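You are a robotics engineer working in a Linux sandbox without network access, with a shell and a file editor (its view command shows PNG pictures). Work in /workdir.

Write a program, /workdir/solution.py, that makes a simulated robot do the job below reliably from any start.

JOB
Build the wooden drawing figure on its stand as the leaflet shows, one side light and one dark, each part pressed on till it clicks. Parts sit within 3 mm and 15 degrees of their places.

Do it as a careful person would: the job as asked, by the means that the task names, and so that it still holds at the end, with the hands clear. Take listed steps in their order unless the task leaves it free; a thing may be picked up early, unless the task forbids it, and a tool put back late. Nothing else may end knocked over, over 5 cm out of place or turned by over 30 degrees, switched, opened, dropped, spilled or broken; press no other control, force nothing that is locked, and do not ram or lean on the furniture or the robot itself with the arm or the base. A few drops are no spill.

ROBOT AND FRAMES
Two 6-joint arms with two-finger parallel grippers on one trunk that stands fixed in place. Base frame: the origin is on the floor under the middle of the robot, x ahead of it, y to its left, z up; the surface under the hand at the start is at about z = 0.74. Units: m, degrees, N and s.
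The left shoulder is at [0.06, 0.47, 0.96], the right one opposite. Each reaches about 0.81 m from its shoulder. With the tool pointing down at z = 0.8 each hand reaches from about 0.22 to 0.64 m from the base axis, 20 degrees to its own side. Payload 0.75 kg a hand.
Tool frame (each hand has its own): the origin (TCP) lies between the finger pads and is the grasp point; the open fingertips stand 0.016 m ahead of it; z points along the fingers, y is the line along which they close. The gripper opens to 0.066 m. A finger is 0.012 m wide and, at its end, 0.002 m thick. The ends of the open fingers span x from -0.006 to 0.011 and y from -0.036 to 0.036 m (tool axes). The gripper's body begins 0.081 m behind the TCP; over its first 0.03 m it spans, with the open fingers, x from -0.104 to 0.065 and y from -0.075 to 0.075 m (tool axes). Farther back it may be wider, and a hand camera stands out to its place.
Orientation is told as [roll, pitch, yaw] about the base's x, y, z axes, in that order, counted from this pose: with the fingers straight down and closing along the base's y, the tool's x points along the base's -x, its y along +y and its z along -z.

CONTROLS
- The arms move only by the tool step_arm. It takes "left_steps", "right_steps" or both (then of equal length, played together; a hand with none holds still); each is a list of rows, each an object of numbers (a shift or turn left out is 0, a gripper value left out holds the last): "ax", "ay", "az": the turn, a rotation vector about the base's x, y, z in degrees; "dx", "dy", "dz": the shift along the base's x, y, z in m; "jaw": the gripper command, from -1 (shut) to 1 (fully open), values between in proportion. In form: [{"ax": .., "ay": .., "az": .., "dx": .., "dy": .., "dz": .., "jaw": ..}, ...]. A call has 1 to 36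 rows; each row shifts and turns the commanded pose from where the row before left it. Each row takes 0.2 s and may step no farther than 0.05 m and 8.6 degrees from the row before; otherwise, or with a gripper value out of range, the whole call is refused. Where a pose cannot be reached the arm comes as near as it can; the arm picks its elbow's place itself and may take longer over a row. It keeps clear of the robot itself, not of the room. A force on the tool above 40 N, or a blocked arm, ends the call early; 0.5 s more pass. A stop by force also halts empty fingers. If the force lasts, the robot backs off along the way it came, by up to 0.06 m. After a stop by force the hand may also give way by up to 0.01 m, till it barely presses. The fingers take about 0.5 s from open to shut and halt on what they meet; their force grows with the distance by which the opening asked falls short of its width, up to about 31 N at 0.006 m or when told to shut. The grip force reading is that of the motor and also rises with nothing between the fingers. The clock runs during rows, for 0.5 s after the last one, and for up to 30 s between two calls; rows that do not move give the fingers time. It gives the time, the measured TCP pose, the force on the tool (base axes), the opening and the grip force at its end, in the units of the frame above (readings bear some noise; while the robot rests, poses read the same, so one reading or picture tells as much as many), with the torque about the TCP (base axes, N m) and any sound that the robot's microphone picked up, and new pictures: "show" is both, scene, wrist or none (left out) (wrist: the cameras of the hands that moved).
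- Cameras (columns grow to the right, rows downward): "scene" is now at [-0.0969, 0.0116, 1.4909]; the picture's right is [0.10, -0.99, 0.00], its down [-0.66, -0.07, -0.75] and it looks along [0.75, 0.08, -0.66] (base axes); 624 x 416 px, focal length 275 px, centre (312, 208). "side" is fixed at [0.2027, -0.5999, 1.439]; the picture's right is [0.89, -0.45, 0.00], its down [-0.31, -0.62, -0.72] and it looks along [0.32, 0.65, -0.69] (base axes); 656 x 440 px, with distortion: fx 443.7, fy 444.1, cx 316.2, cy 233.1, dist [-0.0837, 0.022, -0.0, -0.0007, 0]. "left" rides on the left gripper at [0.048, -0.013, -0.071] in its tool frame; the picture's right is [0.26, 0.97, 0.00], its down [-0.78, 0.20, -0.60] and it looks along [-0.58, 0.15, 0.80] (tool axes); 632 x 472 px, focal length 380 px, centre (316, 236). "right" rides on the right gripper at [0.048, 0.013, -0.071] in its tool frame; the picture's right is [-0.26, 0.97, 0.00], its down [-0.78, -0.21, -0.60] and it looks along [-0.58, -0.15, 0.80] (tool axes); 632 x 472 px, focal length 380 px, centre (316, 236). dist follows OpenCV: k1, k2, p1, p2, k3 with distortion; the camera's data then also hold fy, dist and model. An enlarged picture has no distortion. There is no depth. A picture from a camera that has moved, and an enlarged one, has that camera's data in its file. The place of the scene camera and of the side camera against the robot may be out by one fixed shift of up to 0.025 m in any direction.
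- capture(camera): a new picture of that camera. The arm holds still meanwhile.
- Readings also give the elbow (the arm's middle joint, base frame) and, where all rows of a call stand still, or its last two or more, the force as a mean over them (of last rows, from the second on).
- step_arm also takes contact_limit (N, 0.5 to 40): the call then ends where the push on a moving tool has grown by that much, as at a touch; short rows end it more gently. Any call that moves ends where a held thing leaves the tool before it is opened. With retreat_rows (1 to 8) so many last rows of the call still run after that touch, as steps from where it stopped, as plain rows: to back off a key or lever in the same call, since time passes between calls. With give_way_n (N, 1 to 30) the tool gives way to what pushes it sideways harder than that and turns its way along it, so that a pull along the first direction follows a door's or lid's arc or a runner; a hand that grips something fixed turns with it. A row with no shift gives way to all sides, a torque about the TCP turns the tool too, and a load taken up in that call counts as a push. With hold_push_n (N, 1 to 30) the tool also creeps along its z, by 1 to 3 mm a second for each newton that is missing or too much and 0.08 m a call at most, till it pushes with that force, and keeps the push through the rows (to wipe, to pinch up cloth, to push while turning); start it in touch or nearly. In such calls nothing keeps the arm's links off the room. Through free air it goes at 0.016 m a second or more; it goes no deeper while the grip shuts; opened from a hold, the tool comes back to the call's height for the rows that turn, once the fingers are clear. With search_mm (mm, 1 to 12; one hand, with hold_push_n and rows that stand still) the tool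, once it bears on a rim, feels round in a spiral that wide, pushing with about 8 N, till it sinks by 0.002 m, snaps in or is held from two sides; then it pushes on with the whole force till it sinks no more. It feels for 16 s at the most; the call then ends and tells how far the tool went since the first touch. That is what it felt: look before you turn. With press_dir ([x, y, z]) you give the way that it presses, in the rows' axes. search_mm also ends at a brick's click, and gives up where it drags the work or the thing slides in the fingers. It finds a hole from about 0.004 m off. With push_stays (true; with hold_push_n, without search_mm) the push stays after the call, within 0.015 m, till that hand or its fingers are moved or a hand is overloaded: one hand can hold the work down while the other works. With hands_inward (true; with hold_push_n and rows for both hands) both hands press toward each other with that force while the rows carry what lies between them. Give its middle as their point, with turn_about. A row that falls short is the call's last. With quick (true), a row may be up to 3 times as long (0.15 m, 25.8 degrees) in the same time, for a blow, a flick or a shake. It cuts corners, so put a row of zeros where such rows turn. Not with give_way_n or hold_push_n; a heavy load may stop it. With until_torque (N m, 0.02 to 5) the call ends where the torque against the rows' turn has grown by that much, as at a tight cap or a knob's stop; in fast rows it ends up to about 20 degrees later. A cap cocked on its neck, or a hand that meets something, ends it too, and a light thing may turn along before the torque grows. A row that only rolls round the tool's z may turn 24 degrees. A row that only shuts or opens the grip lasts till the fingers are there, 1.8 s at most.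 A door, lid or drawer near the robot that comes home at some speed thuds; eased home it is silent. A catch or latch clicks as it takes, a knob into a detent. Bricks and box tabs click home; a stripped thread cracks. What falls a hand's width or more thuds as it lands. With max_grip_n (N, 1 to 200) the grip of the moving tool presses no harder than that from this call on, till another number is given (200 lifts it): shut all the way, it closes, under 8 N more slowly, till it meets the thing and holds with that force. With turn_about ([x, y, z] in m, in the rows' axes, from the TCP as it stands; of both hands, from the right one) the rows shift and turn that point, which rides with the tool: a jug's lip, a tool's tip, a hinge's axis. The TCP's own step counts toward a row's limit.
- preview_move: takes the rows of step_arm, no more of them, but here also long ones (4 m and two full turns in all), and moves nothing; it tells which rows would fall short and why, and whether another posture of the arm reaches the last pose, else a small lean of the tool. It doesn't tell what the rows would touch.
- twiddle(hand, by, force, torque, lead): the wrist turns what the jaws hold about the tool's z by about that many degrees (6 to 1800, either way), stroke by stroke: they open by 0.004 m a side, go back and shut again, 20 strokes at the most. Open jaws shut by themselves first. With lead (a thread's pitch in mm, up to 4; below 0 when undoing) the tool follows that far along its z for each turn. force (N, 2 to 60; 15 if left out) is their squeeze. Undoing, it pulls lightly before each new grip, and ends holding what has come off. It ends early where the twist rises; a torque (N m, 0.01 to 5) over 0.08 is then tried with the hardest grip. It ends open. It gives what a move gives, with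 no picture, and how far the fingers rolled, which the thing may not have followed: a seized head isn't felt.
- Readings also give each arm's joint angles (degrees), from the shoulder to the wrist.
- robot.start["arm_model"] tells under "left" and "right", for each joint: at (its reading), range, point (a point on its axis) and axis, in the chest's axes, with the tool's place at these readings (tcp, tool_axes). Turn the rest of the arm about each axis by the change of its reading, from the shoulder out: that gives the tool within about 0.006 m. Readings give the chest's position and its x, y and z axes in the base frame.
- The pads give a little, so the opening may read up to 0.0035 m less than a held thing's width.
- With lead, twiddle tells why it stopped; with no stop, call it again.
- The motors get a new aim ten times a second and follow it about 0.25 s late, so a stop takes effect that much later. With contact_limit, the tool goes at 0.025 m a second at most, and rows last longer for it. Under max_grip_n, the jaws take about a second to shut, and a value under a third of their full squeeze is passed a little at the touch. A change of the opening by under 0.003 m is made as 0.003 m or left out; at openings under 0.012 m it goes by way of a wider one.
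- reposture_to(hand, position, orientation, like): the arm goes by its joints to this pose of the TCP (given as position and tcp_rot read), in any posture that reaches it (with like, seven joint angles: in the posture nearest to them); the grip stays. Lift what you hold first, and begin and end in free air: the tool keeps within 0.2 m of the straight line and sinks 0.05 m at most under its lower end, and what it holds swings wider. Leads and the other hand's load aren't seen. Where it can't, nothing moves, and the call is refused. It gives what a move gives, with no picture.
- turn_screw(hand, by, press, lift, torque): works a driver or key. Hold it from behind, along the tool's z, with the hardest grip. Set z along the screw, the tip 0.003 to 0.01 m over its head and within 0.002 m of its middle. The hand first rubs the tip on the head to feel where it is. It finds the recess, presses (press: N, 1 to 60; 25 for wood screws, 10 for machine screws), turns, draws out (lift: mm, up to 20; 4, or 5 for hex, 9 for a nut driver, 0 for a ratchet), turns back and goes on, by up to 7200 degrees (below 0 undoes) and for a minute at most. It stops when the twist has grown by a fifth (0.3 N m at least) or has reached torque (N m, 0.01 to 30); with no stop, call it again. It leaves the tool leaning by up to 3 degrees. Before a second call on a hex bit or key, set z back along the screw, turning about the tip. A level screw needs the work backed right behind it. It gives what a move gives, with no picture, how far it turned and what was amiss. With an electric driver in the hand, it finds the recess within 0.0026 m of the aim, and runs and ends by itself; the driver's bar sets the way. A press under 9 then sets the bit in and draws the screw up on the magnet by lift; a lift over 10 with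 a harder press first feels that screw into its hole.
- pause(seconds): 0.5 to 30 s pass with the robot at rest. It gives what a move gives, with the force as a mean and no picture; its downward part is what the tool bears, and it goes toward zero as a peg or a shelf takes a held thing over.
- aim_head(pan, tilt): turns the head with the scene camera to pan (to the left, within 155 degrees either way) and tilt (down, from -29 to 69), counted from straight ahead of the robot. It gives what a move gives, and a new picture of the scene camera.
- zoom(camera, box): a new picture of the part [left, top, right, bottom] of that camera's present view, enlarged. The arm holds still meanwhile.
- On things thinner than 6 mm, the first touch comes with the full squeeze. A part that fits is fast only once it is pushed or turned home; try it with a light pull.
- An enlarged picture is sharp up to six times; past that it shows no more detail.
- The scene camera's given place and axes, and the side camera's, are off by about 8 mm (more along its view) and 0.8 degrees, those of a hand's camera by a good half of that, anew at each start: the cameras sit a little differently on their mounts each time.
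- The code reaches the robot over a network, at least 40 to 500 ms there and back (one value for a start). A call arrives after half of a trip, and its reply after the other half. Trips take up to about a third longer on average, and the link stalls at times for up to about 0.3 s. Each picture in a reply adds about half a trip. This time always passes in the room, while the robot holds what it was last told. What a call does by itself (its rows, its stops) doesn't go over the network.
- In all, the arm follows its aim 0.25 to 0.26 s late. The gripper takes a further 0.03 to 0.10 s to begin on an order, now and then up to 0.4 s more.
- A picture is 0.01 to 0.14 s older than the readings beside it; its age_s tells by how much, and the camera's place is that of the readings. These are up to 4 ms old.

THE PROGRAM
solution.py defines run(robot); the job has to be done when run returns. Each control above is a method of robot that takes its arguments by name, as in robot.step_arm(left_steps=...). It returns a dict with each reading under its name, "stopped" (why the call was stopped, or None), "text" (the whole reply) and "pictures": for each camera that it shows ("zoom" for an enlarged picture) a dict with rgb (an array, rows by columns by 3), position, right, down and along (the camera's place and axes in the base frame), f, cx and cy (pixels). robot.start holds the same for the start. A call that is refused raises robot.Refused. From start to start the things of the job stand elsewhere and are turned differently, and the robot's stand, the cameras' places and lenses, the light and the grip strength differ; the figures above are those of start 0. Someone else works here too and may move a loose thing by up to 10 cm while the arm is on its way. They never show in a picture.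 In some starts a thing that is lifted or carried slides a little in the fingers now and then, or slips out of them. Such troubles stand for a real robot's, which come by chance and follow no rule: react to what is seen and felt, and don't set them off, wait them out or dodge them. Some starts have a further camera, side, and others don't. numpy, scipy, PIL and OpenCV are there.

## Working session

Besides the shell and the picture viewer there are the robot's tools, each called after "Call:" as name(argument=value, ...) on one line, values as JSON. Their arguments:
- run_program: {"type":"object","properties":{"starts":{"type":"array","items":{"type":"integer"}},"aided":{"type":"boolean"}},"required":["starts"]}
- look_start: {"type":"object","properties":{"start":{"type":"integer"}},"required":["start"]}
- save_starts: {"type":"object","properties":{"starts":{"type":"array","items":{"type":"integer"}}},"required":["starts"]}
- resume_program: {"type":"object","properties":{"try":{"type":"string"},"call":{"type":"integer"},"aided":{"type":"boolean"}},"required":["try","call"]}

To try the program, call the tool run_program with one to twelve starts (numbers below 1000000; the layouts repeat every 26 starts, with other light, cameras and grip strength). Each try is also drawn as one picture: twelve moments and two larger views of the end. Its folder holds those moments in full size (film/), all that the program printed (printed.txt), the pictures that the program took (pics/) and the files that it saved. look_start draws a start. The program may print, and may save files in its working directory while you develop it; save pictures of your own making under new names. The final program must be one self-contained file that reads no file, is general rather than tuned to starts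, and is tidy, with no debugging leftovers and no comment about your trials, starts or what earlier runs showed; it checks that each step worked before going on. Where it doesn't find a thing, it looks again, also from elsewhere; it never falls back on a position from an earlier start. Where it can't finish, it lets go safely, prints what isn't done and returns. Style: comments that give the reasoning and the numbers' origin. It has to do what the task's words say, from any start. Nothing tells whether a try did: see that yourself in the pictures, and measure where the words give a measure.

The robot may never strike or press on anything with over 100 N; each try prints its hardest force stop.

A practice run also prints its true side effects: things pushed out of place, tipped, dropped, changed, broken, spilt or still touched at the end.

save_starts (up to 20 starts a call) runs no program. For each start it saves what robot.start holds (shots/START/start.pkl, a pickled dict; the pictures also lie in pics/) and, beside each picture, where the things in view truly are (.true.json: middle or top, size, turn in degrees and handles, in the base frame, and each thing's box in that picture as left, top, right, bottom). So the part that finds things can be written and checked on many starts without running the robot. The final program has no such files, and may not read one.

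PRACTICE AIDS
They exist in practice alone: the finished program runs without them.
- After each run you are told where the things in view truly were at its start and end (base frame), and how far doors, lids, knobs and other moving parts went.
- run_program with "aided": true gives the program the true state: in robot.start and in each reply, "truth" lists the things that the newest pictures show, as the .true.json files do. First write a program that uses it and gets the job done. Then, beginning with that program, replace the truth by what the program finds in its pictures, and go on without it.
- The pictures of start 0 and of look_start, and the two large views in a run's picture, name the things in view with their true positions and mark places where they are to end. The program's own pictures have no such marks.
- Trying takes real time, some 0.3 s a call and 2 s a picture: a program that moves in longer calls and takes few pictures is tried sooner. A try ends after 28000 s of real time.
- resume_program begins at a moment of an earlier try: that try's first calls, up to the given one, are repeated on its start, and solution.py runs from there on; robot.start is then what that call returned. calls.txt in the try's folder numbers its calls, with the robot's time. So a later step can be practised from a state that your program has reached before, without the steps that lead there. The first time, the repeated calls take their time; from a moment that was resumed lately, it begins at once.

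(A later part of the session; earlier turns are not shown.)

```bash
cd /workdir; cat src/f_plan.py
```

```text
# ---------------------------------------------------------------------------
# Choosing grips and ways
# ---------------------------------------------------------------------------

# Where each kind can be held: a point between the pads (mm); the bearings about its axis from which the
# hand may come (0: from +y, closing across x); how poor a hold that is for pressing it on; by how many
# degrees the fingers may close askew; how far their tips reach past the point (mm); and whether they
# close along its axis instead.
Hold = collections.namedtuple("Hold", "point bearings cost play overlap endwise", defaults=(13, 9, False))
# Wood slips on the pads at about 17 degrees. An oval that is held across its width flips unless it is met squarely.
TOUCHY = 4.5
HOLDS = {
    # A foot is pressed on with a short grip, which keeps the tips above its sole.
    "foot": [Hold((0, -10, 8.5), (90, 270), np.inf, 5), Hold((0, -12, 8.5), (0, 180), np.inf),
             Hold((0, -12, 8.5), (0, 180), 0, overlap=4.5), Hold((0, -14, 7), (90, 270), np.inf, endwise=True)],
    "shin": [Hold((0, 0, 30), (0,), 0), Hold((0, 0, 42), (0,), 1), Hold((0, 0, 20), (0,), 0.5)],
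    "thigh": [Hold((0, 0, 32), (0,), 0), Hold((0, 0, 46), (0,), 1), Hold((0, 0, 22), (0,), 0.5)],
    "upper arm": [Hold((0, 0, 26), (0,), 0), Hold((0, 0, 36), (0,), 0.7)],
    "forearm": [Hold((0, 0, 21), (0,), 0), Hold((0, 0, 28), (0,), 0.7)],
    "hand": [Hold((0, 0, 22), (0,), 0, TOUCHY), Hold((0, 0, 22), (90,), 0)],
    "head": [Hold((0, 0, 29), (0,), 0)],
    "hips": [Hold((0, 0, 9), (0,), 0, TOUCHY, 13), Hold((0, 0, 13), (90,), 0),
             Hold((-13, 0, 16), (0,), np.inf, endwise=True), Hold((13, 0, 16), (0,), np.inf, endwise=True)],
    # The chest's flanks taper by 14 degrees, which leaves little friction for pressing.
    "chest": [Hold((0, 0, 28), (0, 180), 10, TOUCHY, 13), Hold((0, 0, 22), (0, 180), 10.5, TOUCHY),
              Hold((0, 0, 50), (90, 270), 1), Hold((0, 0, 15), (), np.inf)],
    "stand": [Hold((0, 0, 120), range(0, 360, 15), 0, 5), Hold((0, 0, 140), range(0, 360, 15), 1, 5)],
}
# The ways in which the fingers may meet a part askew: the share of its lean that they ignore, and a yaw (degrees).
TWISTS = [(0, 0), (0.5, 0), (1, 0), (0, 4), (0, -4), (1, 12), (1, -12)]
# How far the hand may lean from square to the part's axis, over its pin.
LEANS = (-53, -46, -40, -28, -15, 0, 10, 20, 28, 34, 40, 46, 53, 60, 75, 90)
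# The fingers come down this much wider than the part.
CLEARANCE = 13 * MM
# The middle of what the fingertips hold, in the tool's frame.
PINCH = shift(PADS * MM, 0, 8 * MM)

# What one more carry costs, against the costs of grips and postures; and the cost of what leads nowhere.
CARRY, HOPELESS = 6, 45

Grips = collections.namedtuple("Grips", "poses widths overlaps costs plays rough")
# One carry: the part's pose before and after it, the tool's pose on the part, the part's width there,
# and how the fingers meet it (one of the twists).
Step = collections.namedtuple("Step", "cost arm start goal grip width twist touchy rough final")


@functools.cache
def skin(name, spacing):
    """Points all over a thing's surface."""
    out = []
    for piece in SHAPES[name]:
        axes = [np.linspace(low, high, int((high - low) / spacing) + 2) for low, high in zip(piece.points.min(0), piece.points.max(0))]
        grid = np.stack(np.meshgrid(*axes), -1).reshape(-1, 3)
        heights = grid @ piece.planes[:, :3].T + piece.planes[:, 3]
        shell = np.abs(heights.max(1)) < 0.6 * spacing
        out.append((grid - piece.planes[heights.argmax(1), :3] * heights.max(1, keepdims=True))[shell])
    return np.vstack(out)


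def grip_on(name, at, lean, flip, overlap=9 * MM):
    """The tool's pose on a part and the part's width there, or None if the hand doesn't fit.

    In the frame at, the fingers close along x and come from +y, leaning toward +z. Flip turns the hand over.
    """
    z, half, inner = np.array(FINGER)[[4, 2, 0]].T * MM
    along = -np.array([0, np.cos(lean * DEG), np.sin(lean * DEG)])
    T = at @ frame(along, np.cross((-1 if flip else 1, 0, 0), along)) @ shift(-PADS * MM, 0, overlap - z[-1])
    local = apply(inv(T), skin(name, 2 * MM))
    between = local[(local[:, 2] < z[-1]) & (np.abs(local[:, 0] - PADS * MM) < np.interp(local[:, 2], z, half))]
    left, right = ((side * between[:, 1] - np.interp(between[:, 2], z, inner)).max() for side in (1, -1))
    if left + right < STROKE - 3 * MM and min(piece.outside(local[::5]).min() for piece in HAND_BODY) > 10 * MM:
        return T @ shift(0, (left - right) / 2, 0), left + right, overlap
    return None


@functools.cache
def grips_on(name):
    """The grips that hold a part squarely, with their costs for pressing it on."""
    out = []
    for hold in HOLDS[kind_of(name)]:
        for bearing, lean, flip in itertools.product(hold.bearings, LEANS, (False, True)):
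            at = shift(*np.multiply(hold.point, MM)) @ rz(bearing * DEG)
            if hold.endwise:
                at = at @ rx((90 - LYING.get(kind_of(name), 90)) * DEG) @ ry(np.pi / 2)
            # A hand that leans little leaves the joint in view; unflipped, its own camera sees the joint too.
            pressing = hold.cost + ((lean - 20) / 30) ** 2 + 0.5 * flip if lean > -20 else np.inf
            if name == "stand":
                pressing = hold.cost + ((lean - 70) / 30) ** 2 if lean > 20 else np.inf
            if (hold.overlap >= 9 or pressing < np.inf) and (grip := grip_on(name, at, lean, flip, hold.overlap * MM)):
                out.append((*grip, pressing, hold.play, 0))
    return out


def rough_grips(thing):
    """Grips from all around on a part as it lies. They only serve to fetch it from where no good one reaches.

    The wider the part is between the pads, the more on the slant they meet it, and the more that costs.
    """
    points = {hold.point for hold in HOLDS[kind_of(thing.name)] if not hold.endwise}
    found = [grip_on(thing.name, inv(thing.T) @ shift(*apply(thing.T, np.multiply(point, MM))) @ rz(yaw * DEG) @ rx(np.pi / 2), *way)
             for point in sorted(points)[:2] for yaw in range(0, 360, 10) for way in ((28, False), (40, False), (46, True))]
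    found = [grip for grip in found if grip]
    return [(*grip, np.inf, 0, 6 + 10 * (grip[1] / min(other[1] for other in found) - 1)) for grip in found]


def twist_on(thing, share, yaw):
    """The turn (base axes) of one of the twists."""
    leaning = lean(thing)
    return rz(yaw * DEG) @ turn(leaning * share * (np.linalg.norm(leaning) < 30 * DEG and kind_of(thing.name) not in ROUND))


def twisted(T, twists):
    """Tool poses turned about their fingertips."""
    T = T @ PINCH
    T[..., :3, :3] = twists[..., :3, :3] @ T[..., :3, :3]
    return T @ inv(PINCH)


def opening_for(widths, twists):
    return np.minimum(widths + CLEARANCE + 20 * MM * np.abs(twists[..., 0, 1]), STROKE)


BODY_POINTS = np.vstack([piece.points for piece in HAND_BODY])


def on_robot(arm, T):
    """Whether the hand is where the robot won't let it go: at its own base or by the arm's column."""
    points = np.vstack([BODY_POINTS[::2] * (1, 0, 1), np.multiply([(0, -25, 16), (0, 25, 16), (0, -75, -85), (0, 75, -85)], MM)])
    x, y, z = np.moveaxis(points @ np.swapaxes(T[..., :3, :3], -1, -2) + (T[..., None, :3, 3] - arm.shoulder), -1, 0)
    return ((x < 0.14) & (z < -0.118) | (x < 0.172) & (z < -0.18) | (np.hypot(x, y) < np.where(z < -0.07, 0.18, 0.13))).any(-1)


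def strain(arm, T):
    """The cost of postures: none in the middle of the joints' ranges, endless beyond them."""
    q = arm.joints(T)
    spare = np.minimum(q - RANGES[:, 0], RANGES[:, 1] - q)
    # The tool lies up to 6 degrees from where it is read; the straighter the wrist, the more the rolls turn for that.
    spare[..., 3::2] = (spare[..., 3::2] + 7 * DEG) * np.sin(q[..., 4:5]) - 7 * DEG
    cost = 3 * (np.clip(1 - spare / (np.array([10, 10, 30, 15, 20, 15]) * DEG), 0, 1) ** 2).sum(-1)
    cost = np.where((spare < 0).any(-1), np.nan, cost)
    fair = ~np.isnan(cost)
    fair[fair] = ~on_robot(arm, T[fair])
    return np.where(fair, cost, np.inf)


def lowest(T, points):
    return (T[..., 2, :3] @ points.T).min(-1) + T[..., 2, 3]


class Obstacles:
    """What an arm has to keep clear of, as clouds of points, and the table."""

    def __init__(self, board, things, clutter):
        self.board, self.things = board, list(things)
        pins = apply(board.T, [(u * MM, v * MM, z * MM) for u, v in BOARD_PINS for z in (2, 5, 8)])
        self.fine = np.vstack([pins] + [apply(thing.T, skin(thing.name, 3 * MM)) for thing in self.things])
        self.coarse = np.vstack([pins, clutter] + [apply(thing.T, skin(thing.name, 8 * MM)) for thing in self.things])

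    def tips(self, T, opening):
        """How far the fingertips are above the floor, with the board counted 3 mm wider."""
        corners = np.zeros(np.shape(opening) + (4, 3)) + [((PADS + x) * MM, 0, FINGER[0][0] * MM) for x in (-5.5, 5.5) * 2]
        corners[..., 1] = np.multiply.outer(np.add(opening, 2 * MM) / 2, (1, 1, -1, -1))
        corners = corners @ np.swapaxes(T[..., :3, :3], -1, -2) + T[..., None, :3, 3]
        return (corners[..., 2] - np.where(self.board.inside(corners) > -3 * MM, FLOOR, TABLE)).min(-1)

    def backed_off(self, T, opening):
        """Poses drawn back along the fingers till the tips clear the floor, and by how much."""
        back = np.clip((0.5 * MM - self.tips(T, opening)) / np.maximum(-T[..., 2, 2], 0.05), 0, None)
        T = T.copy()
        T[..., :3, 3] -= T[..., :3, 2] * back[..., None]
        return T, back

    def finger_room(self, T, opening):
        near = self.fine[np.abs(self.fine - T[:3, 3]).max(1) < 0.1]
        local = apply(inv(T), np.vstack([near, T[:3, 3] + 1]))
        return min(piece.outside(local).min() for piece in fingers(round(opening, 3)))

    def body_room(self, arm, T, more=()):
        """The least room around hand and forearm (and more pieces in the tool's frame) at one pose."""
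        local = apply(inv(T), self.coarse)
        local = np.vstack([local[np.abs(local + (0.02, 0, 0.09)).max(1) < 0.2], np.ones(3)])
        pieces = [*HAND_BODY, *more]
        room = min(piece.outside(local).min() for piece in pieces)
        room = min(room, min(lowest(T, piece.points) for piece in pieces) - FLOOR)
        elbow, wrist, _ = arm.links(arm.joints(T, anyhow=True))
        high = self.coarse[self.coarse[:, 2] > min(wrist[2], elbow[2]) - 0.08] - wrist
        share = np.clip(high @ (elbow - wrist) / FORE ** 2, 0, 1)
        return min(room, np.linalg.norm(high - share[:, None] * (elbow - wrist), axis=1).min(initial=1) - 0.04)

    def crowding(self, arm, poses, opening, least=6 * MM):
        """The cost of how near the hand comes to things along these poses.

        Fingertips are placed to a millimetre or two and may brush a loose part. The hand's body may be
        6 mm from where it is thought to be.
        """
        body = min(self.body_room(arm, T) for T in poses)
        if body < least:
            return np.inf
        finger = min(self.finger_room(T, opening) for T in poses)
        if finger < -2 * MM:
            return np.inf
        return (max(0, 4 * MM - finger) / (2 * MM)) ** 2 + (max(0, 20 * MM - body) / (7 * MM)) ** 2

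    def reaching(self, arm, T, opening):
        """The cost of the room on the way in to a grip."""
        return self.crowding(arm, [T, T @ shift(0, 0, -0.02), hover(T, 0.04), lookout(T)], opening)

    def free_spots(self, thing, keep_off, count=3):
        """That many spots on either side where a part has most room on a flat floor, away from some points; with their costs."""
        x, y = np.meshgrid(np.arange(0.30, 0.54, 0.015), np.arange(-0.40, 0.41, 0.015))
        spots = np.column_stack([x.ravel(), y.ravel(), np.zeros(x.size)])
        spots[:, 2] = self.board.floor(spots)
        size = np.linalg.norm(thing.points - thing.middle, axis=1).max()
        room = KDTree(self.coarse[self.coarse[:, 2] < FLOOR + 0.1, :2]).query(spots[:, :2])[0]
        room = np.minimum(room, np.abs(self.board.inside(spots)) + 0.01) - size
        costs = (np.where(room > 3 * MM, (1 - ramp(room, 0, 0.035)) ** 2 * 3, np.inf)
                 + ((spots[:, 0] - 0.41) / 0.1) ** 2 + ((np.abs(spots[:, 1]) - 0.2) / 0.12) ** 2
                 + 20 * ramp(KDTree(np.array(keep_off)[:, :2]).query(spots[:, :2])[0] - size, 0.15, 0.06))
        chosen = []
        for side in [1, -1] * count:
            best = np.where(side * spots[:, 1] > 0, costs, np.inf).argmin()
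            if np.isfinite(costs[best]):
                chosen.append((spots[best], costs[best]))
            costs = np.where(np.linalg.norm(spots - spots[best], axis=1) < 0.05, np.inf, costs)
        return chosen

    def vantage(self, arm, point, ways, costs):
        """The hand's pose that shows a point best, with the camera at the end of one of these ways from it."""
        # The point is to show above the picture's middle, clear of the fingers.
        T = np.array([[frame(-way, np.cross(way, (0.6, 0.8, 0.01)), point + way) @ rz(roll * DEG) @ rx(-0.25)
                       for roll in range(0, 360, 15)] for way in ways]) @ inv(arm.camera)
        far = np.abs(arm.joints(T, anyhow=True) - arm.q) @ (0.3, 0.3, 0.3, 0.2, 0.2, 0.2)
        around = self.coarse[np.linalg.norm(self.coarse - point, axis=1) > 0.03] - point

        def extra(index):
            way = ways[index[0]]
            aside = np.linalg.norm(around - np.clip(around @ way / (way @ way), 0, 1)[:, None] * way, axis=1).min()
            room = self.body_room(arm, T[index], fingers(STROKE))
            return 10 * ramp(aside, 0.025, 0.005) + 5 * ramp(room, 0.06, 0.025) if room > 0.025 else np.inf
        index = cheapest(strain(arm, T) + far + np.asarray(costs)[:, None], extra)[1]
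        return T[index] if index else None

    def route(self, arm, goal, wanted):
        """Joint angles that lead from the arm's posture to the goal's with the room wanted; None if none do."""
        more = list(fingers(round(arm.opening, 3)))
        if arm.load:
            held = apply(arm.grip, arm.load.points) / MM
            more.append(Piece(held[ConvexHull(held).vertices], ""))
        ends = [arm.q, goal]
        poses = arm.tool(np.array(ends))
        rooms, spots, cornered = np.array([self.body_room(arm, T, more) for T in poses]), poses[:, :3, 3], on_robot(arm, poses)

        def clear(a, b):
            count = int(np.abs(b - a) @ (0.5, 0.5, 0.4, 0.2, 0.25, 0.12) / 0.02) + 2
            for T in arm.tool(np.linspace(a, b, count))[np.argsort(np.abs(np.arange(count) % 4 - 2), kind="stable")]:
                # Near its ends, the way needs only the room that these have.
                far = np.linalg.norm(T[:3, 3] - spots, axis=1)
                need = min(wanted, *(rooms - 2 * MM + 0.15 * np.maximum(0, far - 0.06)))
                if self.body_room(arm, T, more) < need or on_robot(arm, T) and not (cornered & (far < 0.05)).any():
                    return False
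            return True

        stops = [shift(0, 0, up) @ arm.tool(q) @ shift(0, 0, -back) for q in ends for up, back in ((0.06, 0), (0.04, 0.07), (0.14, 0.04))]
        random = np.random.default_rng(0)
        stops += [shift(x, y * arm.side, z) @ rz(-arm.side * a) @ ry(b)
                  for x, y, z, a, b in random.uniform((0.22, 0.1, 0.9, -0.3, 2.0), (0.5, 0.45, 1.2, 1.5, 3.1), (14, 5))]
        nodes = np.array(ends + [q for q in arm.joints(np.array(stops)) if not np.isnan(q).any()])
        lengths = np.linalg.norm((nodes[:, None] - nodes) * (0.5, 0.5, 0.4, 0.15, 0.2, 0.08), axis=2) + 0.03
        checked = set()
        while True:
            before = dijkstra(lengths, indices=0, return_predecessors=True)[1]
            if before[1] < 0:
                return None
            chain = [1]
            while chain[0]:
                chain.insert(0, before[chain[0]])
            for a, b in zip(chain, chain[1:]):
                if (a, b) not in checked and not clear(nodes[a], nodes[b]):
                    lengths[a, b] = lengths[b, a] = 0
                    break
                checked.add((a, b))
            else:
                return list(nodes[chain[1:]])


def lookout(T, back=0.075):
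    """A pose short of T from which the camera has T's spot in view and the fingers don't hide it."""
    return T @ shift(0.15 * back, 0, -back)


def hover(T, up=0.03, back=0.0):
    return shift(0, 0, up) @ T @ shift(0, 0, -back)


def entry(T):
    """The pose from which a part is brought to its seat: clear of the figure, even if the arm is 15 mm off."""
    return hover(T, 0.03, 0.04)


def table_poses(arm, name, places, grips, obstacles, twists=np.eye(4)):
    """The tool's poses for each place and grip, their costs, and the openings on the way there."""
    T = twisted(places[..., None, :, :] @ grips.poses, twists)
    opening = opening_for(grips.widths, twists) + np.zeros(T.shape[:-2])
    down = -T[..., 2, 2]
    T, back = obstacles.backed_off(T, opening)
    # How far the tips still reach past the part's middle. Along a slim part, a leaning fingertip's corner counts, too.
    corner = 2 * MM if kind_of(name) in ("foot", "head") else 5 * MM
    overlap = grips.overlaps - back + corner * np.minimum(np.abs(T[..., 2, 0]) / np.maximum(down, 0.05), 1)
    cost = np.full(back.shape, np.inf)
    fair = (overlap > 1.5 * MM) & (down > 0.05) & (lowest(T, BODY_POINTS) > FLOOR + 6 * MM)
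    skew = np.arcsin(np.clip(T[fair][:, 2, 1], -1, 1))
    cost[fair] = (strain(arm, T[fair]) + np.minimum(strain(arm, lookout(T[fair])), 20) + (skew / (12 * DEG)) ** 2
                  + (np.clip(5.5 * MM - overlap[fair], 0, None) / (1.2 * MM)) ** 2)
    return T, cost, opening


def cheapest(guesses, extra, limit=60):
    """Goes through options by their first costs, adding the extra cost of each, till none can be cheaper.

    Gives the best total and its index.
    """
    best = np.inf, None
    for flat in np.argsort(guesses, axis=None)[:limit]:
        index = np.unravel_index(flat, guesses.shape)
        if guesses[index] >= best[0] - 0.2:
            break
        total = guesses[index] + extra(index)
        if total < best[0]:
            best = total, index
    return best


def seat_costs(arm, name, T, holds):
    """The first costs of pressing a part on from these tool poses, given those of the holds."""
    cost = holds + np.where(lowest(T, BODY_POINTS) < FLOOR + 6 * MM, np.inf, 0)
    fair = np.isfinite(cost)
    cost[fair] += strain(arm, T[fair]) + strain(arm, entry(T[fair]))
    if name != "stand":
        # From its own side of the figure, a hand leaves the joint in view of the head and of the other
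        # hand. From the other side it would have to reach past the rod.
        side = ("light" in name) - ("dark" in name) or arm.side
        across = side * unit(T[..., :2, 2])[..., 1]
        weight = 3 if kind_of(name) in LIMBS else 1
        cost += np.where(across > 0.3, np.inf, weight * (1.5 * (1 + across) + 2 * (side != arm.side)))
    return cost


def best_seat(arm, T, costs, width, obstacles, room):
    """The least cost of pressing a part on from one of these tool poses, with that much room, and its index."""
    opening = min(width + 5 * MM, STROKE)
    return cheapest(costs, lambda index: 2 * obstacles.crowding(arm, [T[index], entry(T[index])], opening, room), 12)


class Planner:
    """Plans how one part gets to one of its goals: at once, or by way of a spot where it is taken anew.

    The obstacles are those of now, and later those that there will be when it is taken anew.
    """

    def __init__(self, arms, thing, goals, obstacles, spent, later, rough):
        self.arms, self.thing, self.obstacles, self.later, self.spent = arms, thing, obstacles, later, spent
        self.name, self.turns = thing.name, symmetries(thing.name)
        # Of the poses that look alike, the one with y uppermost comes first, as it does among the rests.
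        starts = max(thing.T @ self.turns, key=lambda T: T[2, 1]) @ self.turns
        self.grips = Grips(*map(np.array, zip(*grips_on(self.name), *(rough_grips(Thing(self.name, starts[0])) if rough else []))))
        twists = [twist for twist in TWISTS if twist[0] == 0 or twist[1] or kind_of(self.name) not in ROUND]
        self.twists, self.starts = np.repeat(twists, len(starts), 0), np.tile(starts, (len(twists), 1, 1))
        turns = np.repeat([twist_on(thing, *twist) for twist in twists], len(starts), 0)
        closing = (self.starts[:, None] @ self.grips.poses)[..., :3, 1]
        askew = np.arccos(np.clip(np.einsum("jki,jil,jkl->jk", closing, turns[:, :3, :3], closing), -1, 1)) / DEG
        awkward = np.where(askew < self.grips.plays + 0.01, askew / 3 + 0.3 * self.twists.any(1)[:, None], np.inf) + self.grips.rough
        awkward[1:, self.grips.rough > 0] = np.inf
        self.goals = (goals[:, None] @ self.turns).reshape(-1, 4, 4)
        self.takes, self.seats = {}, {}
        for arm in arms:
            T, cost, opening = table_poses(arm, self.name, self.starts, self.grips, obstacles, turns[:, None])
            cost = cost + awkward
            for side, failed in spent[self.name]:
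                # Grips like one that has failed cost more.
                cost = cost + 4 * (side == arm.name) * ramp(np.einsum("...ij,ij", T[..., :3, :3], failed[:3, :3]), 2.5, 3)
            self.takes[arm] = T, cost, opening
            T = self.goals[:, None] @ self.grips.poses
            self.seats[arm] = T, seat_costs(arm, self.name, T, self.grips.costs)
        self.seat = functools.cache(self.seat)
        self.take = functools.cache(self.take)

    def seat(self, arm, k):
        """The cost of pressing the part on with this grip, and the goal for it."""
        T, cost = self.seats[arm]
        total, index = best_seat(arm, T[:, k], cost[:, k], self.grips.widths[k], self.later, 12 * MM)
        return total, self.goals[index] if index else None

    def take(self, arm, j, k):
        T, _, opening = self.takes[arm]
        return self.obstacles.reaching(arm, T[j, k], opening[j, k])

    def step(self, cost, arm, j, k, goal, final):
        return Step(cost, arm, self.starts[j], goal, self.grips.poses[k], self.grips.widths[k], self.twists[j],
                    self.grips.plays[k] == TOUCHY, self.grips.rough[k] > 0, final)

    def sway(self, arm, j, k, end):
        """The cost of how far the stand tilts on its way to the tool's pose end: tilted, it spins round its rod."""
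        if self.name != "stand":
            return 0
        ends = arm.joints(np.array([self.takes[arm][0][j, k], end]), anyhow=True)
        ups = (arm.tool(np.linspace(*ends, 7)) @ inv(self.grips.poses[k]))[:, 2, 2]
        return (np.arccos(min(ups.min(), 1)) / (8 * DEG)) ** 2

    def direct(self):
        """The best step that takes the part straight to its goal, or None."""
        steps = []
        for arm in self.arms:
            least = self.seats[arm][1].min(0)

            def extra(index):
                seat, goal = self.seat(arm, index[1])
                if np.isinf(seat):
                    return seat
                return seat - least[index[1]] + self.take(arm, *index) + self.sway(arm, *index, goal @ self.grips.poses[index[1]])
            total, index = cheapest(self.takes[arm][1] + least, extra, 150)
            if index:
                steps.append(self.step(total, arm, *index, self.seat(arm, index[1])[1], True))
        return min(steps, key=lambda step: step.cost, default=None)

    def by_way_of(self, places, costs, doubt):
        """The best step that puts the part down at one of these places, or None.

        Its cost counts the carries after it. Those after the next count by the doubt, as nothing is known of the room for them.
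        """
        places = places[:, None] @ (self.turns[:1] if kind_of(self.name) in ROUND else self.turns)
        there = {arm: table_poses(arm, self.name, places, self.grips, self.obstacles) for arm in self.arms}
        # Costs by place, arm, symmetry and grip; and by arm and grip, of going on from such a hold.
        touch = np.stack([there[arm][1] for arm in self.arms], 1) + self.grips.rough
        onward = np.array([[[self.seat(arm, k)[0] if usable else np.inf for k, usable in enumerate(row)]]
                           for arm, row in zip(self.arms, np.isfinite(touch).any((0, 2)))])
        for _ in range(2):
            worth = costs + (touch + onward).min((1, 2, 3))
            onward = np.minimum(onward, doubt * CARRY + (touch + worth[:, None, None, None]).min((0, 2))[:, None])
        ahead = touch + onward
        # A part may be moved just to get it out of the way, while its own seat is still blocked.
        least = np.minimum(ahead.min((1, 2, 3)), HOPELESS)

        @functools.cache
        def go_on(p):
            def extra(index):
                T, _, opening = there[self.arms[index[0]]]
                return self.later.reaching(self.arms[index[0]], T[p][index[1:]], opening[p][index[1:]])
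            return min(cheapest(ahead[p], extra, 8)[0], HOPELESS) - least[p]

        # A rough hold may leave the part anyhow between the fingers, so it is only put down as it lay.
        upset = np.where((places[..., 2, :3] @ self.starts[0, 2, :3] < 0.8)[..., None] & (self.grips.rough > 0), np.inf, 0)
        steps = []
        for arm in self.arms:
            cost, (put, put_cost, opening) = self.takes[arm][1], there[arm]
            usable = np.isfinite(put_cost).any((0, 1))
            first, best = np.full(cost.shape[1], np.inf), {}
            for flat in np.argsort(np.where(usable, cost, np.inf), axis=None)[:200]:
                j, k = np.unravel_index(flat, cost.shape)
                if usable[k] and np.isfinite(cost[j, k]) and k not in best and np.isfinite(self.take(arm, j, k)):
                    first[k], best[k] = cost[j, k] + self.take(arm, j, k), j

            def extra(index):
                return (go_on(index[0]) + self.obstacles.reaching(arm, put[index], opening[index])
                        + self.sway(arm, best[index[2]], index[2], put[index]))
            total, index = cheapest(first + put_cost + upset + (costs + least)[:, None, None], extra, 200)
            if index:
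                p, j, k = index
                steps.append(self.step(total, arm, best[k], k, places[p, j], False))
        return min(steps, key=lambda step: step.cost, default=None)
```

```bash
cd /workdir; cat src/g_cell.py src/h_job.py
```

```text
# ---------------------------------------------------------------------------
# Seeing and moving among the things
# ---------------------------------------------------------------------------

def log(*words):
    pass


class Cell:
    """The robot and what it knows of the table.

    Things are kept in one frame, that of the scene camera's survey. Each hand picture tells anew where
    that hand is in it, so that the arms' own errors drop out.
    """

    def __init__(self, robot):
        self.link = Link(robot)
        self.arms = [Arm(self.link, "left"), Arm(self.link, "right")]
        # The things by name, and the names of those that are in their places, the stand first.
        self.things, self.built = {}, []
        self.board, self.clutter, self.hints = None, np.zeros((0, 3)), np.zeros((0, 3))
        self.scene, self.scene_fix = None, np.eye(4)
        # By name: the grips tried on a thing where it lies, and how often it was put down. Names of
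        # the parts that will stay in reach beside the figure, and of those that the last survey missed.
        self.spent, self.moved = collections.defaultdict(list), collections.Counter()
        self.in_reach, self.lost = set(), set()
        self.random = np.random.default_rng(0)

    @property
    def figure(self):
        return [self.things[name] for name in self.built]

    @property
    def loose(self):
        return [thing for thing in self.things.values() if thing not in self.figure]

    @property
    def to_do(self):
        return [name for name in ORDER if name not in self.built]

    @property
    def missing(self):
        return [name for name in SHAPES if name not in [*self.things, *(arm.load.name for arm in self.arms if arm.load)]]

    def figure_slack(self, shifts, turns):
        """The stand slides on the board under a push of some 5 N, with all that is on it."""
        return Slack(self.figure, self.things["stand"].T, (shifts, shifts, 0.3), (0.1, 0.1, turns))

    def obstacles(self, *but):
        """What stands on the table. An arm that is left out has the other arm in its way, too."""
        others = [other.cloud() for other in self.arms if other not in but and any(arm in but for arm in self.arms)]
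        return Obstacles(self.board, [thing for thing in self.things.values() if thing not in but],
                         np.vstack([self.clutter, *others]))

    def other(self, arm):
        return self.arms[arm is self.arms[0]]

    def home(self, arm):
        """A pose that leaves the whole table in the scene camera's view and the other arm free."""
        return shift(*arm.shoulder + (0.22, 0.04 * arm.side, 0.1)) @ ry(np.pi)

    def travel(self, arm, T, pace=1.0):
        """Takes a hand to T through free air, after the other one has gone home."""
        self.park(self.other(arm))
        self.go(arm, T, pace)

    def park(self, arm):
        if gap(arm.where(), self.home(arm))[0] > 0.05:
            self.go(arm, self.home(arm))

    def go(self, arm, T, pace=1.0):
        obstacles, goal = self.obstacles(arm), arm.joints(T, anyhow=True)
        route = obstacles.route(arm, goal, 0.025) or obstacles.route(arm, goal, 0.01)
        if route is None:
            raise Setback(f"the {arm.name} arm has no clear way")
        path, before = [], arm.q
        for q in route:
            arm.recall(q)
            q = arm.joints(arm.reading(arm.tool(q)), anyhow=True)
            # A row at rest keeps the trailing arm from cutting the corner.
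            path += [q + arm.lag(q, np.sign(q - before))] * 2
            before = q
        arm.drive(path, pace)

    def calibrate(self, arm, picture):
        """Finds where a hand's camera sits from the fingertips in its picture. Tells whether these showed."""
        view = View(picture)
        view.T = arm.mount.copy()
        tips = Thing("fingertips", np.eye(4), fingers(round(arm.opening, 4), 4))
        fit([view], [tips], [Slack([view], view.T, (3, 3, 5), 0.3)], (9, 7, 5, 4, 3, 2, 1, 0.7))
        log("calibrated", arm.name, tips.score, (view.T[:3, 3] - arm.mount[:3, 3]) / MM)
        if tips.score > 0.35:
            arm.camera = view.T
        return tips.score > 0.35

    def scene_view(self, box):
        view = View(self.link("zoom", camera="scene", box=[float(edge) for edge in box])["pictures"]["zoom"])
        view.T = self.scene_fix @ view.T
        return view

    def scene_zoom(self, point, times=6):
        """An enlarged scene picture around a point."""
        size = self.scene.size / times
        corner = np.clip(self.scene.project(apply(inv(self.scene_fix), point))[0] - size / 2, 0, self.scene.size - size)
        return self.scene_view([*corner, *corner + size])

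    def scene_tiles(self):
        """Enlarged scene pictures that cover the table, at about 1.5 pixels a millimetre."""
        size, views = self.scene.size / 5.2, []
        x, y = np.meshgrid(*(np.linspace(low, high, 30) for low, high in AREA + [[0.02, -0.02], [0.04, -0.04]]))
        pixels = self.scene.project(np.column_stack([x.ravel(), y.ravel(), np.full(x.size, FLOOR)]))[0]

        def corners(values, span, limit):
            low, high = max(values.min(), 0), min(values.max(), limit)
            return np.clip(np.linspace(low, high - span, int(np.ceil((high - low) / span / 0.97))), 0, limit - span)

        for top in corners(pixels[:, 1], size[1], self.scene.size[1]):
            band = pixels[(pixels[:, 1] >= top) & (pixels[:, 1] <= top + size[1])]
            views += [self.scene_view([left, top, left + size[0], top + size[1]])
                      for left in corners(band[:, 0], size[0], self.scene.size[0])]
        return views

    def begin(self):
        """Measures the cameras, finds board and parts, and brings the survey's frame onto the arms'."""
        firsts = [(arm, arm.T, self.link.start["pictures"][arm.name]) for arm in self.arms]
        for arm, T, picture in firsts:
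            self.calibrate(arm, picture)
            arm.anchor(arm.joints(self.home(arm)))
        for pan, tilt in ((0, 50), (15, 45), (-15, 55)):
            self.scene = View(self.link("aim_head", pan=pan, tilt=tilt)["pictures"]["scene"])
            views = self.scene_tiles()
            if board := TopView(views).find_board():
                self.board = board
                break
        else:
            raise Setback("the kit's board is not in sight")
        before = views[0].T
        level(views, self.board)
        self.scene_fix = views[0].T @ inv(before)
        self.survey(views)
        offsets = []
        for arm, T, picture in firsts:
            view, hand, shown = self.look(arm, 0.06, picture)
            if len(shown) > 2:
                offsets.append(arm.off * (1, 1, 0))
                if self.missing:
                    self.take_stock(TopView([view], [hand]))
            arm.note_pose(arm.tool(arm.aim))
        if offsets:
            back = shift(*-np.mean(offsets, axis=0))
            for thing in [self.board, *self.things.values()]:
                thing.T = back @ thing.T
            self.clutter, self.scene_fix = apply(back, self.clutter), back @ self.scene_fix
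            for arm in self.arms:
                arm.off, arm.sightings = apply(back, arm.off), []
        if self.missing:
            self.seek(self.missing)

    def take_stock(self, top):
        """Checks the loose things against a view from above, and seeks all others in what is left over."""
        sure = self.figure
        shows = top.seen & (sum((top.cover(thing) for thing in sure), np.zeros(top.seen.shape)) == 0)
        unseen, doubtful = [], []
        for thing in [thing for thing in self.things.values() if thing not in sure]:
            mask, T = top.cover(thing) > 0, thing.T
            if shows[mask].sum() <= 0.75 * mask.sum():
                unseen.append(thing)
            elif top.judge(thing, self.board, [other for other in self.things.values() if other is not thing], (3, 2, 1.5, 1)) > 1.5:
                sure = sure + [thing]
            else:
                thing.T = T
                doubtful.append(thing)
        held = [arm.load for arm in self.arms if arm.load]
        found = top.find([name for name in SHAPES if name not in [thing.name for thing in sure + held]], self.board, sure + unseen)
        for thing in unseen:
            # A thing that is believed to lie out of view only gives way to a clear find.
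            if thing.name in found and found[thing.name].merit < max(1.5, thing.merit - 0.1):
                del found[thing.name]
        for thing in doubtful:
            if top.likeness(thing) < 0.3 or any(np.linalg.norm(other.centre - thing.centre) < 0.012 for other in found.values()):
                del self.things[thing.name]
        self.things.update(found)
        log("stock", "doubtful", [t.name for t in doubtful], *[f"{n}:{t.merit:.2f}" for n, t in found.items()], "MISSING", self.missing)

    def follow_figure(self):
        """Finds the figure in a scene picture if it has been pushed. Gives that picture's view."""
        start, tried = [thing.T for thing in self.figure], []
        at = self.figure[0].centre
        view = self.scene_zoom((at + self.figure[-1].centre) / 2, 3)
        screens = self.loose + [Thing("body", arm.where(), HAND_BODY + fingers(round(arm.opening, 2))) for arm in self.arms]
        for yaw in (None, 0, 15, -15, 35, -35):
            if yaw is not None:
                slack = self.figure_slack(10, 10)
                slack.move(np.r_[0, 0, 0, 0, 0, yaw * DEG])
                pixel = view.project(at + search([view], self.figure, [], 0.11))[0]
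                slack.move(np.r_[(view.on_plane(pixel, at[2]) - at) @ slack.hinge[:3, :3], 0, 0, 0])
            fit([view], self.figure, [self.figure_slack(5, 8), Slack([view], shift(*at), 0.3, 0.3)], (6, 4, 3, 2, 1.5, 1), screens)
            tried.append((mean_score(self.figure), [thing.T for thing in self.figure]))
            log("figure", view, self.figure, screens, yaw, tried[-1][0], self.figure[0].T[:3, 3] / MM, rotvec(self.figure[0].T) / DEG)
            for thing, T in zip(self.figure, start):
                thing.T = T
            if tried[-1][0] > 0.55:
                break
        score, poses = max(tried, key=lambda entry: entry[0])
        # Small differences are left to the closer looks.
        if score > 0.45 and np.any(np.greater(gap(poses[0], start[0]), (4 * MM, 4 * DEG))):
            for thing, T in zip(self.figure, poses):
                thing.T = T
        return view

    def check_figure(self):
        """Forgets parts that have come off the figure."""
        view = self.follow_figure()
        fit([view], self.figure, [Slack([view], shift(*self.figure[0].centre), 4, 0.5)], (4, 3, 2, 1.5, 1), self.loose)
        log("check", view, self.figure, self.loose)
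        for thing in self.figure[:0:-1] * int(mean_score(self.figure) > 0.4):
            if thing.seen > 25 and thing.score < 0.2 and not any(thing.name in bearers_of(name) for name in self.built):
                self.built.remove(thing.name)
                del self.things[thing.name]
        self.link.snaps = min(self.link.snaps, len(self.built) - 1)

    def survey(self, views=None):
        """Takes stock with the scene camera. Notes where missing parts may be: unexplained wood, or behind the figure."""
        if not views:
            for arm in self.arms:
                self.park(arm)
        top = TopView(views or self.scene_tiles())
        if len(self.built) > 1:
            self.check_figure()
        else:
            # A bare stand is sought anew, as its outline alone doesn't tell its turn.
            self.built.clear()
            self.things.pop("stand", None)
        self.take_stock(top)
        self.lost = set(self.missing)
        self.clutter = top.clutter(self.board, self.things.values())
        left = top.wood > 0.5
        for thing in self.loose:
            left &= cv2.dilate(top.cover(thing), np.ones((7, 7))) == 0
        self.hints = top.grid[left & (self.board.inside(top.grid) > -0.1)][::20]

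    def seek(self, names):
        """Looks for things from close above, all over the table, the likeliest spots first."""
        spots = np.array([(x, y, FLOOR) for x in (0.34, 0.57) for y in (-0.38, -0.19, 0, 0.19, 0.38)])
        spots[:, :2] += self.random.uniform(-0.03, 0.03, (len(spots), 2))
        ways = np.array([(x, y, z) for x in (-0.14, -0.07, 0) for y in (-0.08, 0, 0.08) for z in (0.24, 0.3)])
        while len(spots) and set(names) & set(self.missing):
            near = np.linalg.norm(spots[:, None] - self.hints, axis=2) < 0.13
            best = near.sum(1).argmax()
            arm = self.arms[int(spots[best, 1] < 0)]
            T = self.obstacles().vantage(arm, spots[best], ways, 15 * np.linalg.norm(ways[:, :2], axis=1))
            spots, self.hints = np.delete(spots, best, 0), self.hints[~near[best]]
            if T is not None:
                self.travel(arm, T)
                view, hand, _ = self.look(arm, 0.03)
                self.take_stock(TopView([view], [hand]))

    def hand_view(self, arm, picture=None):
        """A picture from a hand, and that hand as a thing, both where the hand is believed to be."""
        view = View(picture or self.link("capture", camera=arm.name)["pictures"][arm.name])
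        arm.note_pose(view.T @ inv(arm.mount))
        hand = Thing("hand", arm.where(), fingers(round(arm.opening, 3)))
        view.T = hand.T @ arm.camera
        return view, hand

    def look(self, arm, reach, picture=None):
        """Finds a hand's place, and that of the things near it, from its picture.

        The hand may be off by about reach. Gives the picture's view, the hand, and the things that showed.
        """
        view, hand = self.hand_view(arm, picture)
        screens = [hand] + ([Thing(arm.load.name, hand.T @ arm.grip)] if arm.load else [])
        rig = [view, *screens]
        things = [thing for thing in self.things.values() if view.holds(view.project(thing.centre)[0], -20)
                  and 0.03 < view.project(thing.centre)[1] < view.T[2, 3] - TABLE + 0.25]
        before = {thing: thing.T for thing in things + self.figure}
        slack = Slack(rig, hand.T, max(2, reach / MM / 3), 2.5 if reach else 1)
        if reach:
            slack.move(np.r_[-search([view], things, [], reach) @ hand.T[:3, :3], 0, 0, 0])
            fit([view], things + [self.board], [slack], (10, 8, 6, 5, 4, 3), screens)
        # Board, figure and parts share out what they disagree.
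        free = [lying_slack(thing, 2.5, 5) for thing in things if thing not in self.figure]
        free.append(Slack([self.board], self.board.T, (1.5, 1.5, 0.01), (0.001, 0.001, 0.2)))
        if self.figure:
            free.append(self.figure_slack(1.5, 1))
        fit([view], things + [self.board], [slack] + free, (4, 3, 2, 1.5, 1) if reach else (3, 2, 1.5, 1), screens)
        for thing in things:
            if (len(facets(thing)) > 1 and thing.seen > 20 and view.project(thing.centre)[1] < 0.22
                    and np.linalg.norm(lean(thing)) < 18 * DEG):
                tell_facet(view, thing, [*screens, *(other for other in things if other is not thing)])
        shown = [thing for thing in things if thing.score > 0.45]
        kept = shown + (self.figure if set(self.figure) & set(shown) else [])
        for thing, T in before.items():
            if thing not in kept:
                thing.T = T
            elif thing not in self.figure:
                self.board.bear(thing, view.T[:3, 3])
        if shown:
            arm.seen_at(hand.T)
        log("look", arm.name, view, things + [self.board], screens, arm.off / MM, rotvec(arm.askew) / DEG)
        return view, hand, shown
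# ---------------------------------------------------------------------------
# What to carry where
# ---------------------------------------------------------------------------

# The stand's turn: toes toward the robot, the light side at the left arm.
FACING = rz(-np.pi / 2)


class Foreman(Cell):
    """Chooses the next carry."""

    chosen_site = None

    @property
    def site(self):
        """The stand's pose under the figure."""
        return self.things["stand"].T if self.built else self.chosen_site

    def choose_site(self):
        """Where the stand is to be: on a flat floor, between the arms, with few parts to clear away."""
        stand = self.things["stand"]
        spots = np.array([(x, y, 0) for x in np.arange(0.36, 0.53, 0.01) for y in np.arange(-0.1, 0.11, 0.01)] + [stand.T[:3, 3]])
        spots[:, 2] = self.board.floor(spots)
        pins = KDTree(apply(self.board.T, [(u * MM, v * MM, 0) for u, v in BOARD_PINS])).query(spots)[0]
        inside = self.board.inside(spots)
        costs = ((spots[:, 0] - 0.43) / 0.04) ** 2 + (spots[:, 1] / 0.04) ** 2
        for thing in self.loose:
            costs += CARRY * (self.distance(thing, spots) < 0.063)
        fair = np.where((pins > 0.065) & ((inside > 0.05) | (inside < -0.068)), costs, np.inf)[:-1]
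        askew = gap(stand.T, FACING)[1]
        if askew < 15 * DEG and stand.T[2, 2] > np.cos(3 * DEG) and not -0.056 < inside[-1] < 0.04 and costs[-1] < fair.min() + CARRY:
            return stand.T
        return shift(*spots[fair.argmin()]) @ FACING

    def distance(self, thing, spots):
        return KDTree(apply(thing.T, skin(thing.name, 8 * MM))[:, :2]).query(spots[..., :2])[0]

    def planner(self, name, ahead=False, rough=False):
        """The planner for a part. Ahead: with the figure as it will be at that part's turn."""
        thing, coming = self.things[name], self.to_do[:self.to_do.index(name)]
        now = later = self.obstacles(thing)
        if coming:
            things = [other for other in now.things if other.name not in coming]
            later = Obstacles(self.board, things + [Thing(n, self.site @ seat_of(n)) for n in coming], self.clutter)
        return Planner(self.arms, thing, (self.site @ seat_of(name))[None], later if ahead else now, self.spent, later, rough)

    def detour(self, name, keep_off=(), rough=False):
        """The best step that puts a thing down somewhere better. The oftener it was moved, the wider the search."""
        plan, kind = self.planner(name, rough=rough), kind_of(name)
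        if name == "stand":
            spots, ways = [(self.site[:3, 3], 0)], [np.eye(4)]
        else:
            # Slim parts would topple if they were stood up.
            spots = plan.obstacles.free_spots(plan.thing, [self.site[:3, 3], *keep_off], 3 + 2 * min(self.moved[name], 2))
            ways = RESTS[name][:None if kind in ("foot", "hips", "chest") else -1]
        options = [(shift(*spot) @ rz(yaw * DEG) @ way, cost + (2 if kind == "chest" and way[2, 2] > 0.9 else 0))
                   for spot, cost in spots for way in ways for yaw in range(0, 360, 30)]
        step = plan.by_way_of(*map(np.array, zip(*options)), 2 + self.moved[name]) if options else None
        if (step is None or step.cost > 30) and not rough and name != "stand":
            return self.detour(name, keep_off, rough=True)
        return step

    def next_step(self, name):
        """The next carry toward getting a thing to its place: which thing, and how."""
        if name == "stand":
            for thing in self.loose:
                if self.distance(thing, self.site[:3, 3]) < 0.063 and (step := self.detour(thing.name)):
                    return thing.name, step
        step = self.planner(name).direct()
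        if step and step.cost < CARRY + 2:
            return name, step
        options = [(step.cost, name, step)] if step else []
        if step := self.detour(name):
            options.append((step.cost + CARRY * max(1, self.moved[name]), name, step))
        if min([option[0] for option in options], default=np.inf) > 25:
            options += self.clearings(name)
        if not options:
            raise Setback(f"no hand can take the {name}")
        return min(options, key=lambda option: option[0])[1:]

    def clearings(self, name):
        """Carries that take another part out of this one's way, with the cost of the whole."""
        thing, options = self.things[name], []
        goal = apply(self.site @ seat_of(name), thing.middle)
        near = {other.name: min(np.linalg.norm(other.centre - at) for at in (thing.centre, goal))
                for other in self.loose if other is not thing}
        for other in sorted((other for other in near if near[other] < 0.16), key=near.get)[:5]:
            kept = self.things.pop(other)
            step = self.planner(name).direct()
            rest = step.cost if step else CARRY + step.cost if (step := self.detour(name)) else np.inf
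            self.things[other] = kept
            if rest < 25 and (step := self.detour(other, [thing.centre])):
                options.append((rest + CARRY * (1 + self.moved[other]) + min(step.cost, 10), other, step))
                break
        return options

    def hemmed_in(self):
        """A loose part that the growing figure would put out of the hands' reach, and a carry that takes it away."""
        for thing in self.loose:
            if self.distance(thing, self.site[:3, 3]) < 0.17 and thing.name not in (*+self.moved, *self.in_reach, "stand"):
                step = self.planner(thing.name, ahead=True).direct()
                if step and step.cost < 2 * CARRY:
                    self.in_reach.add(thing.name)
                elif step := self.detour(thing.name):
                    return thing.name, step
        return None, None
```

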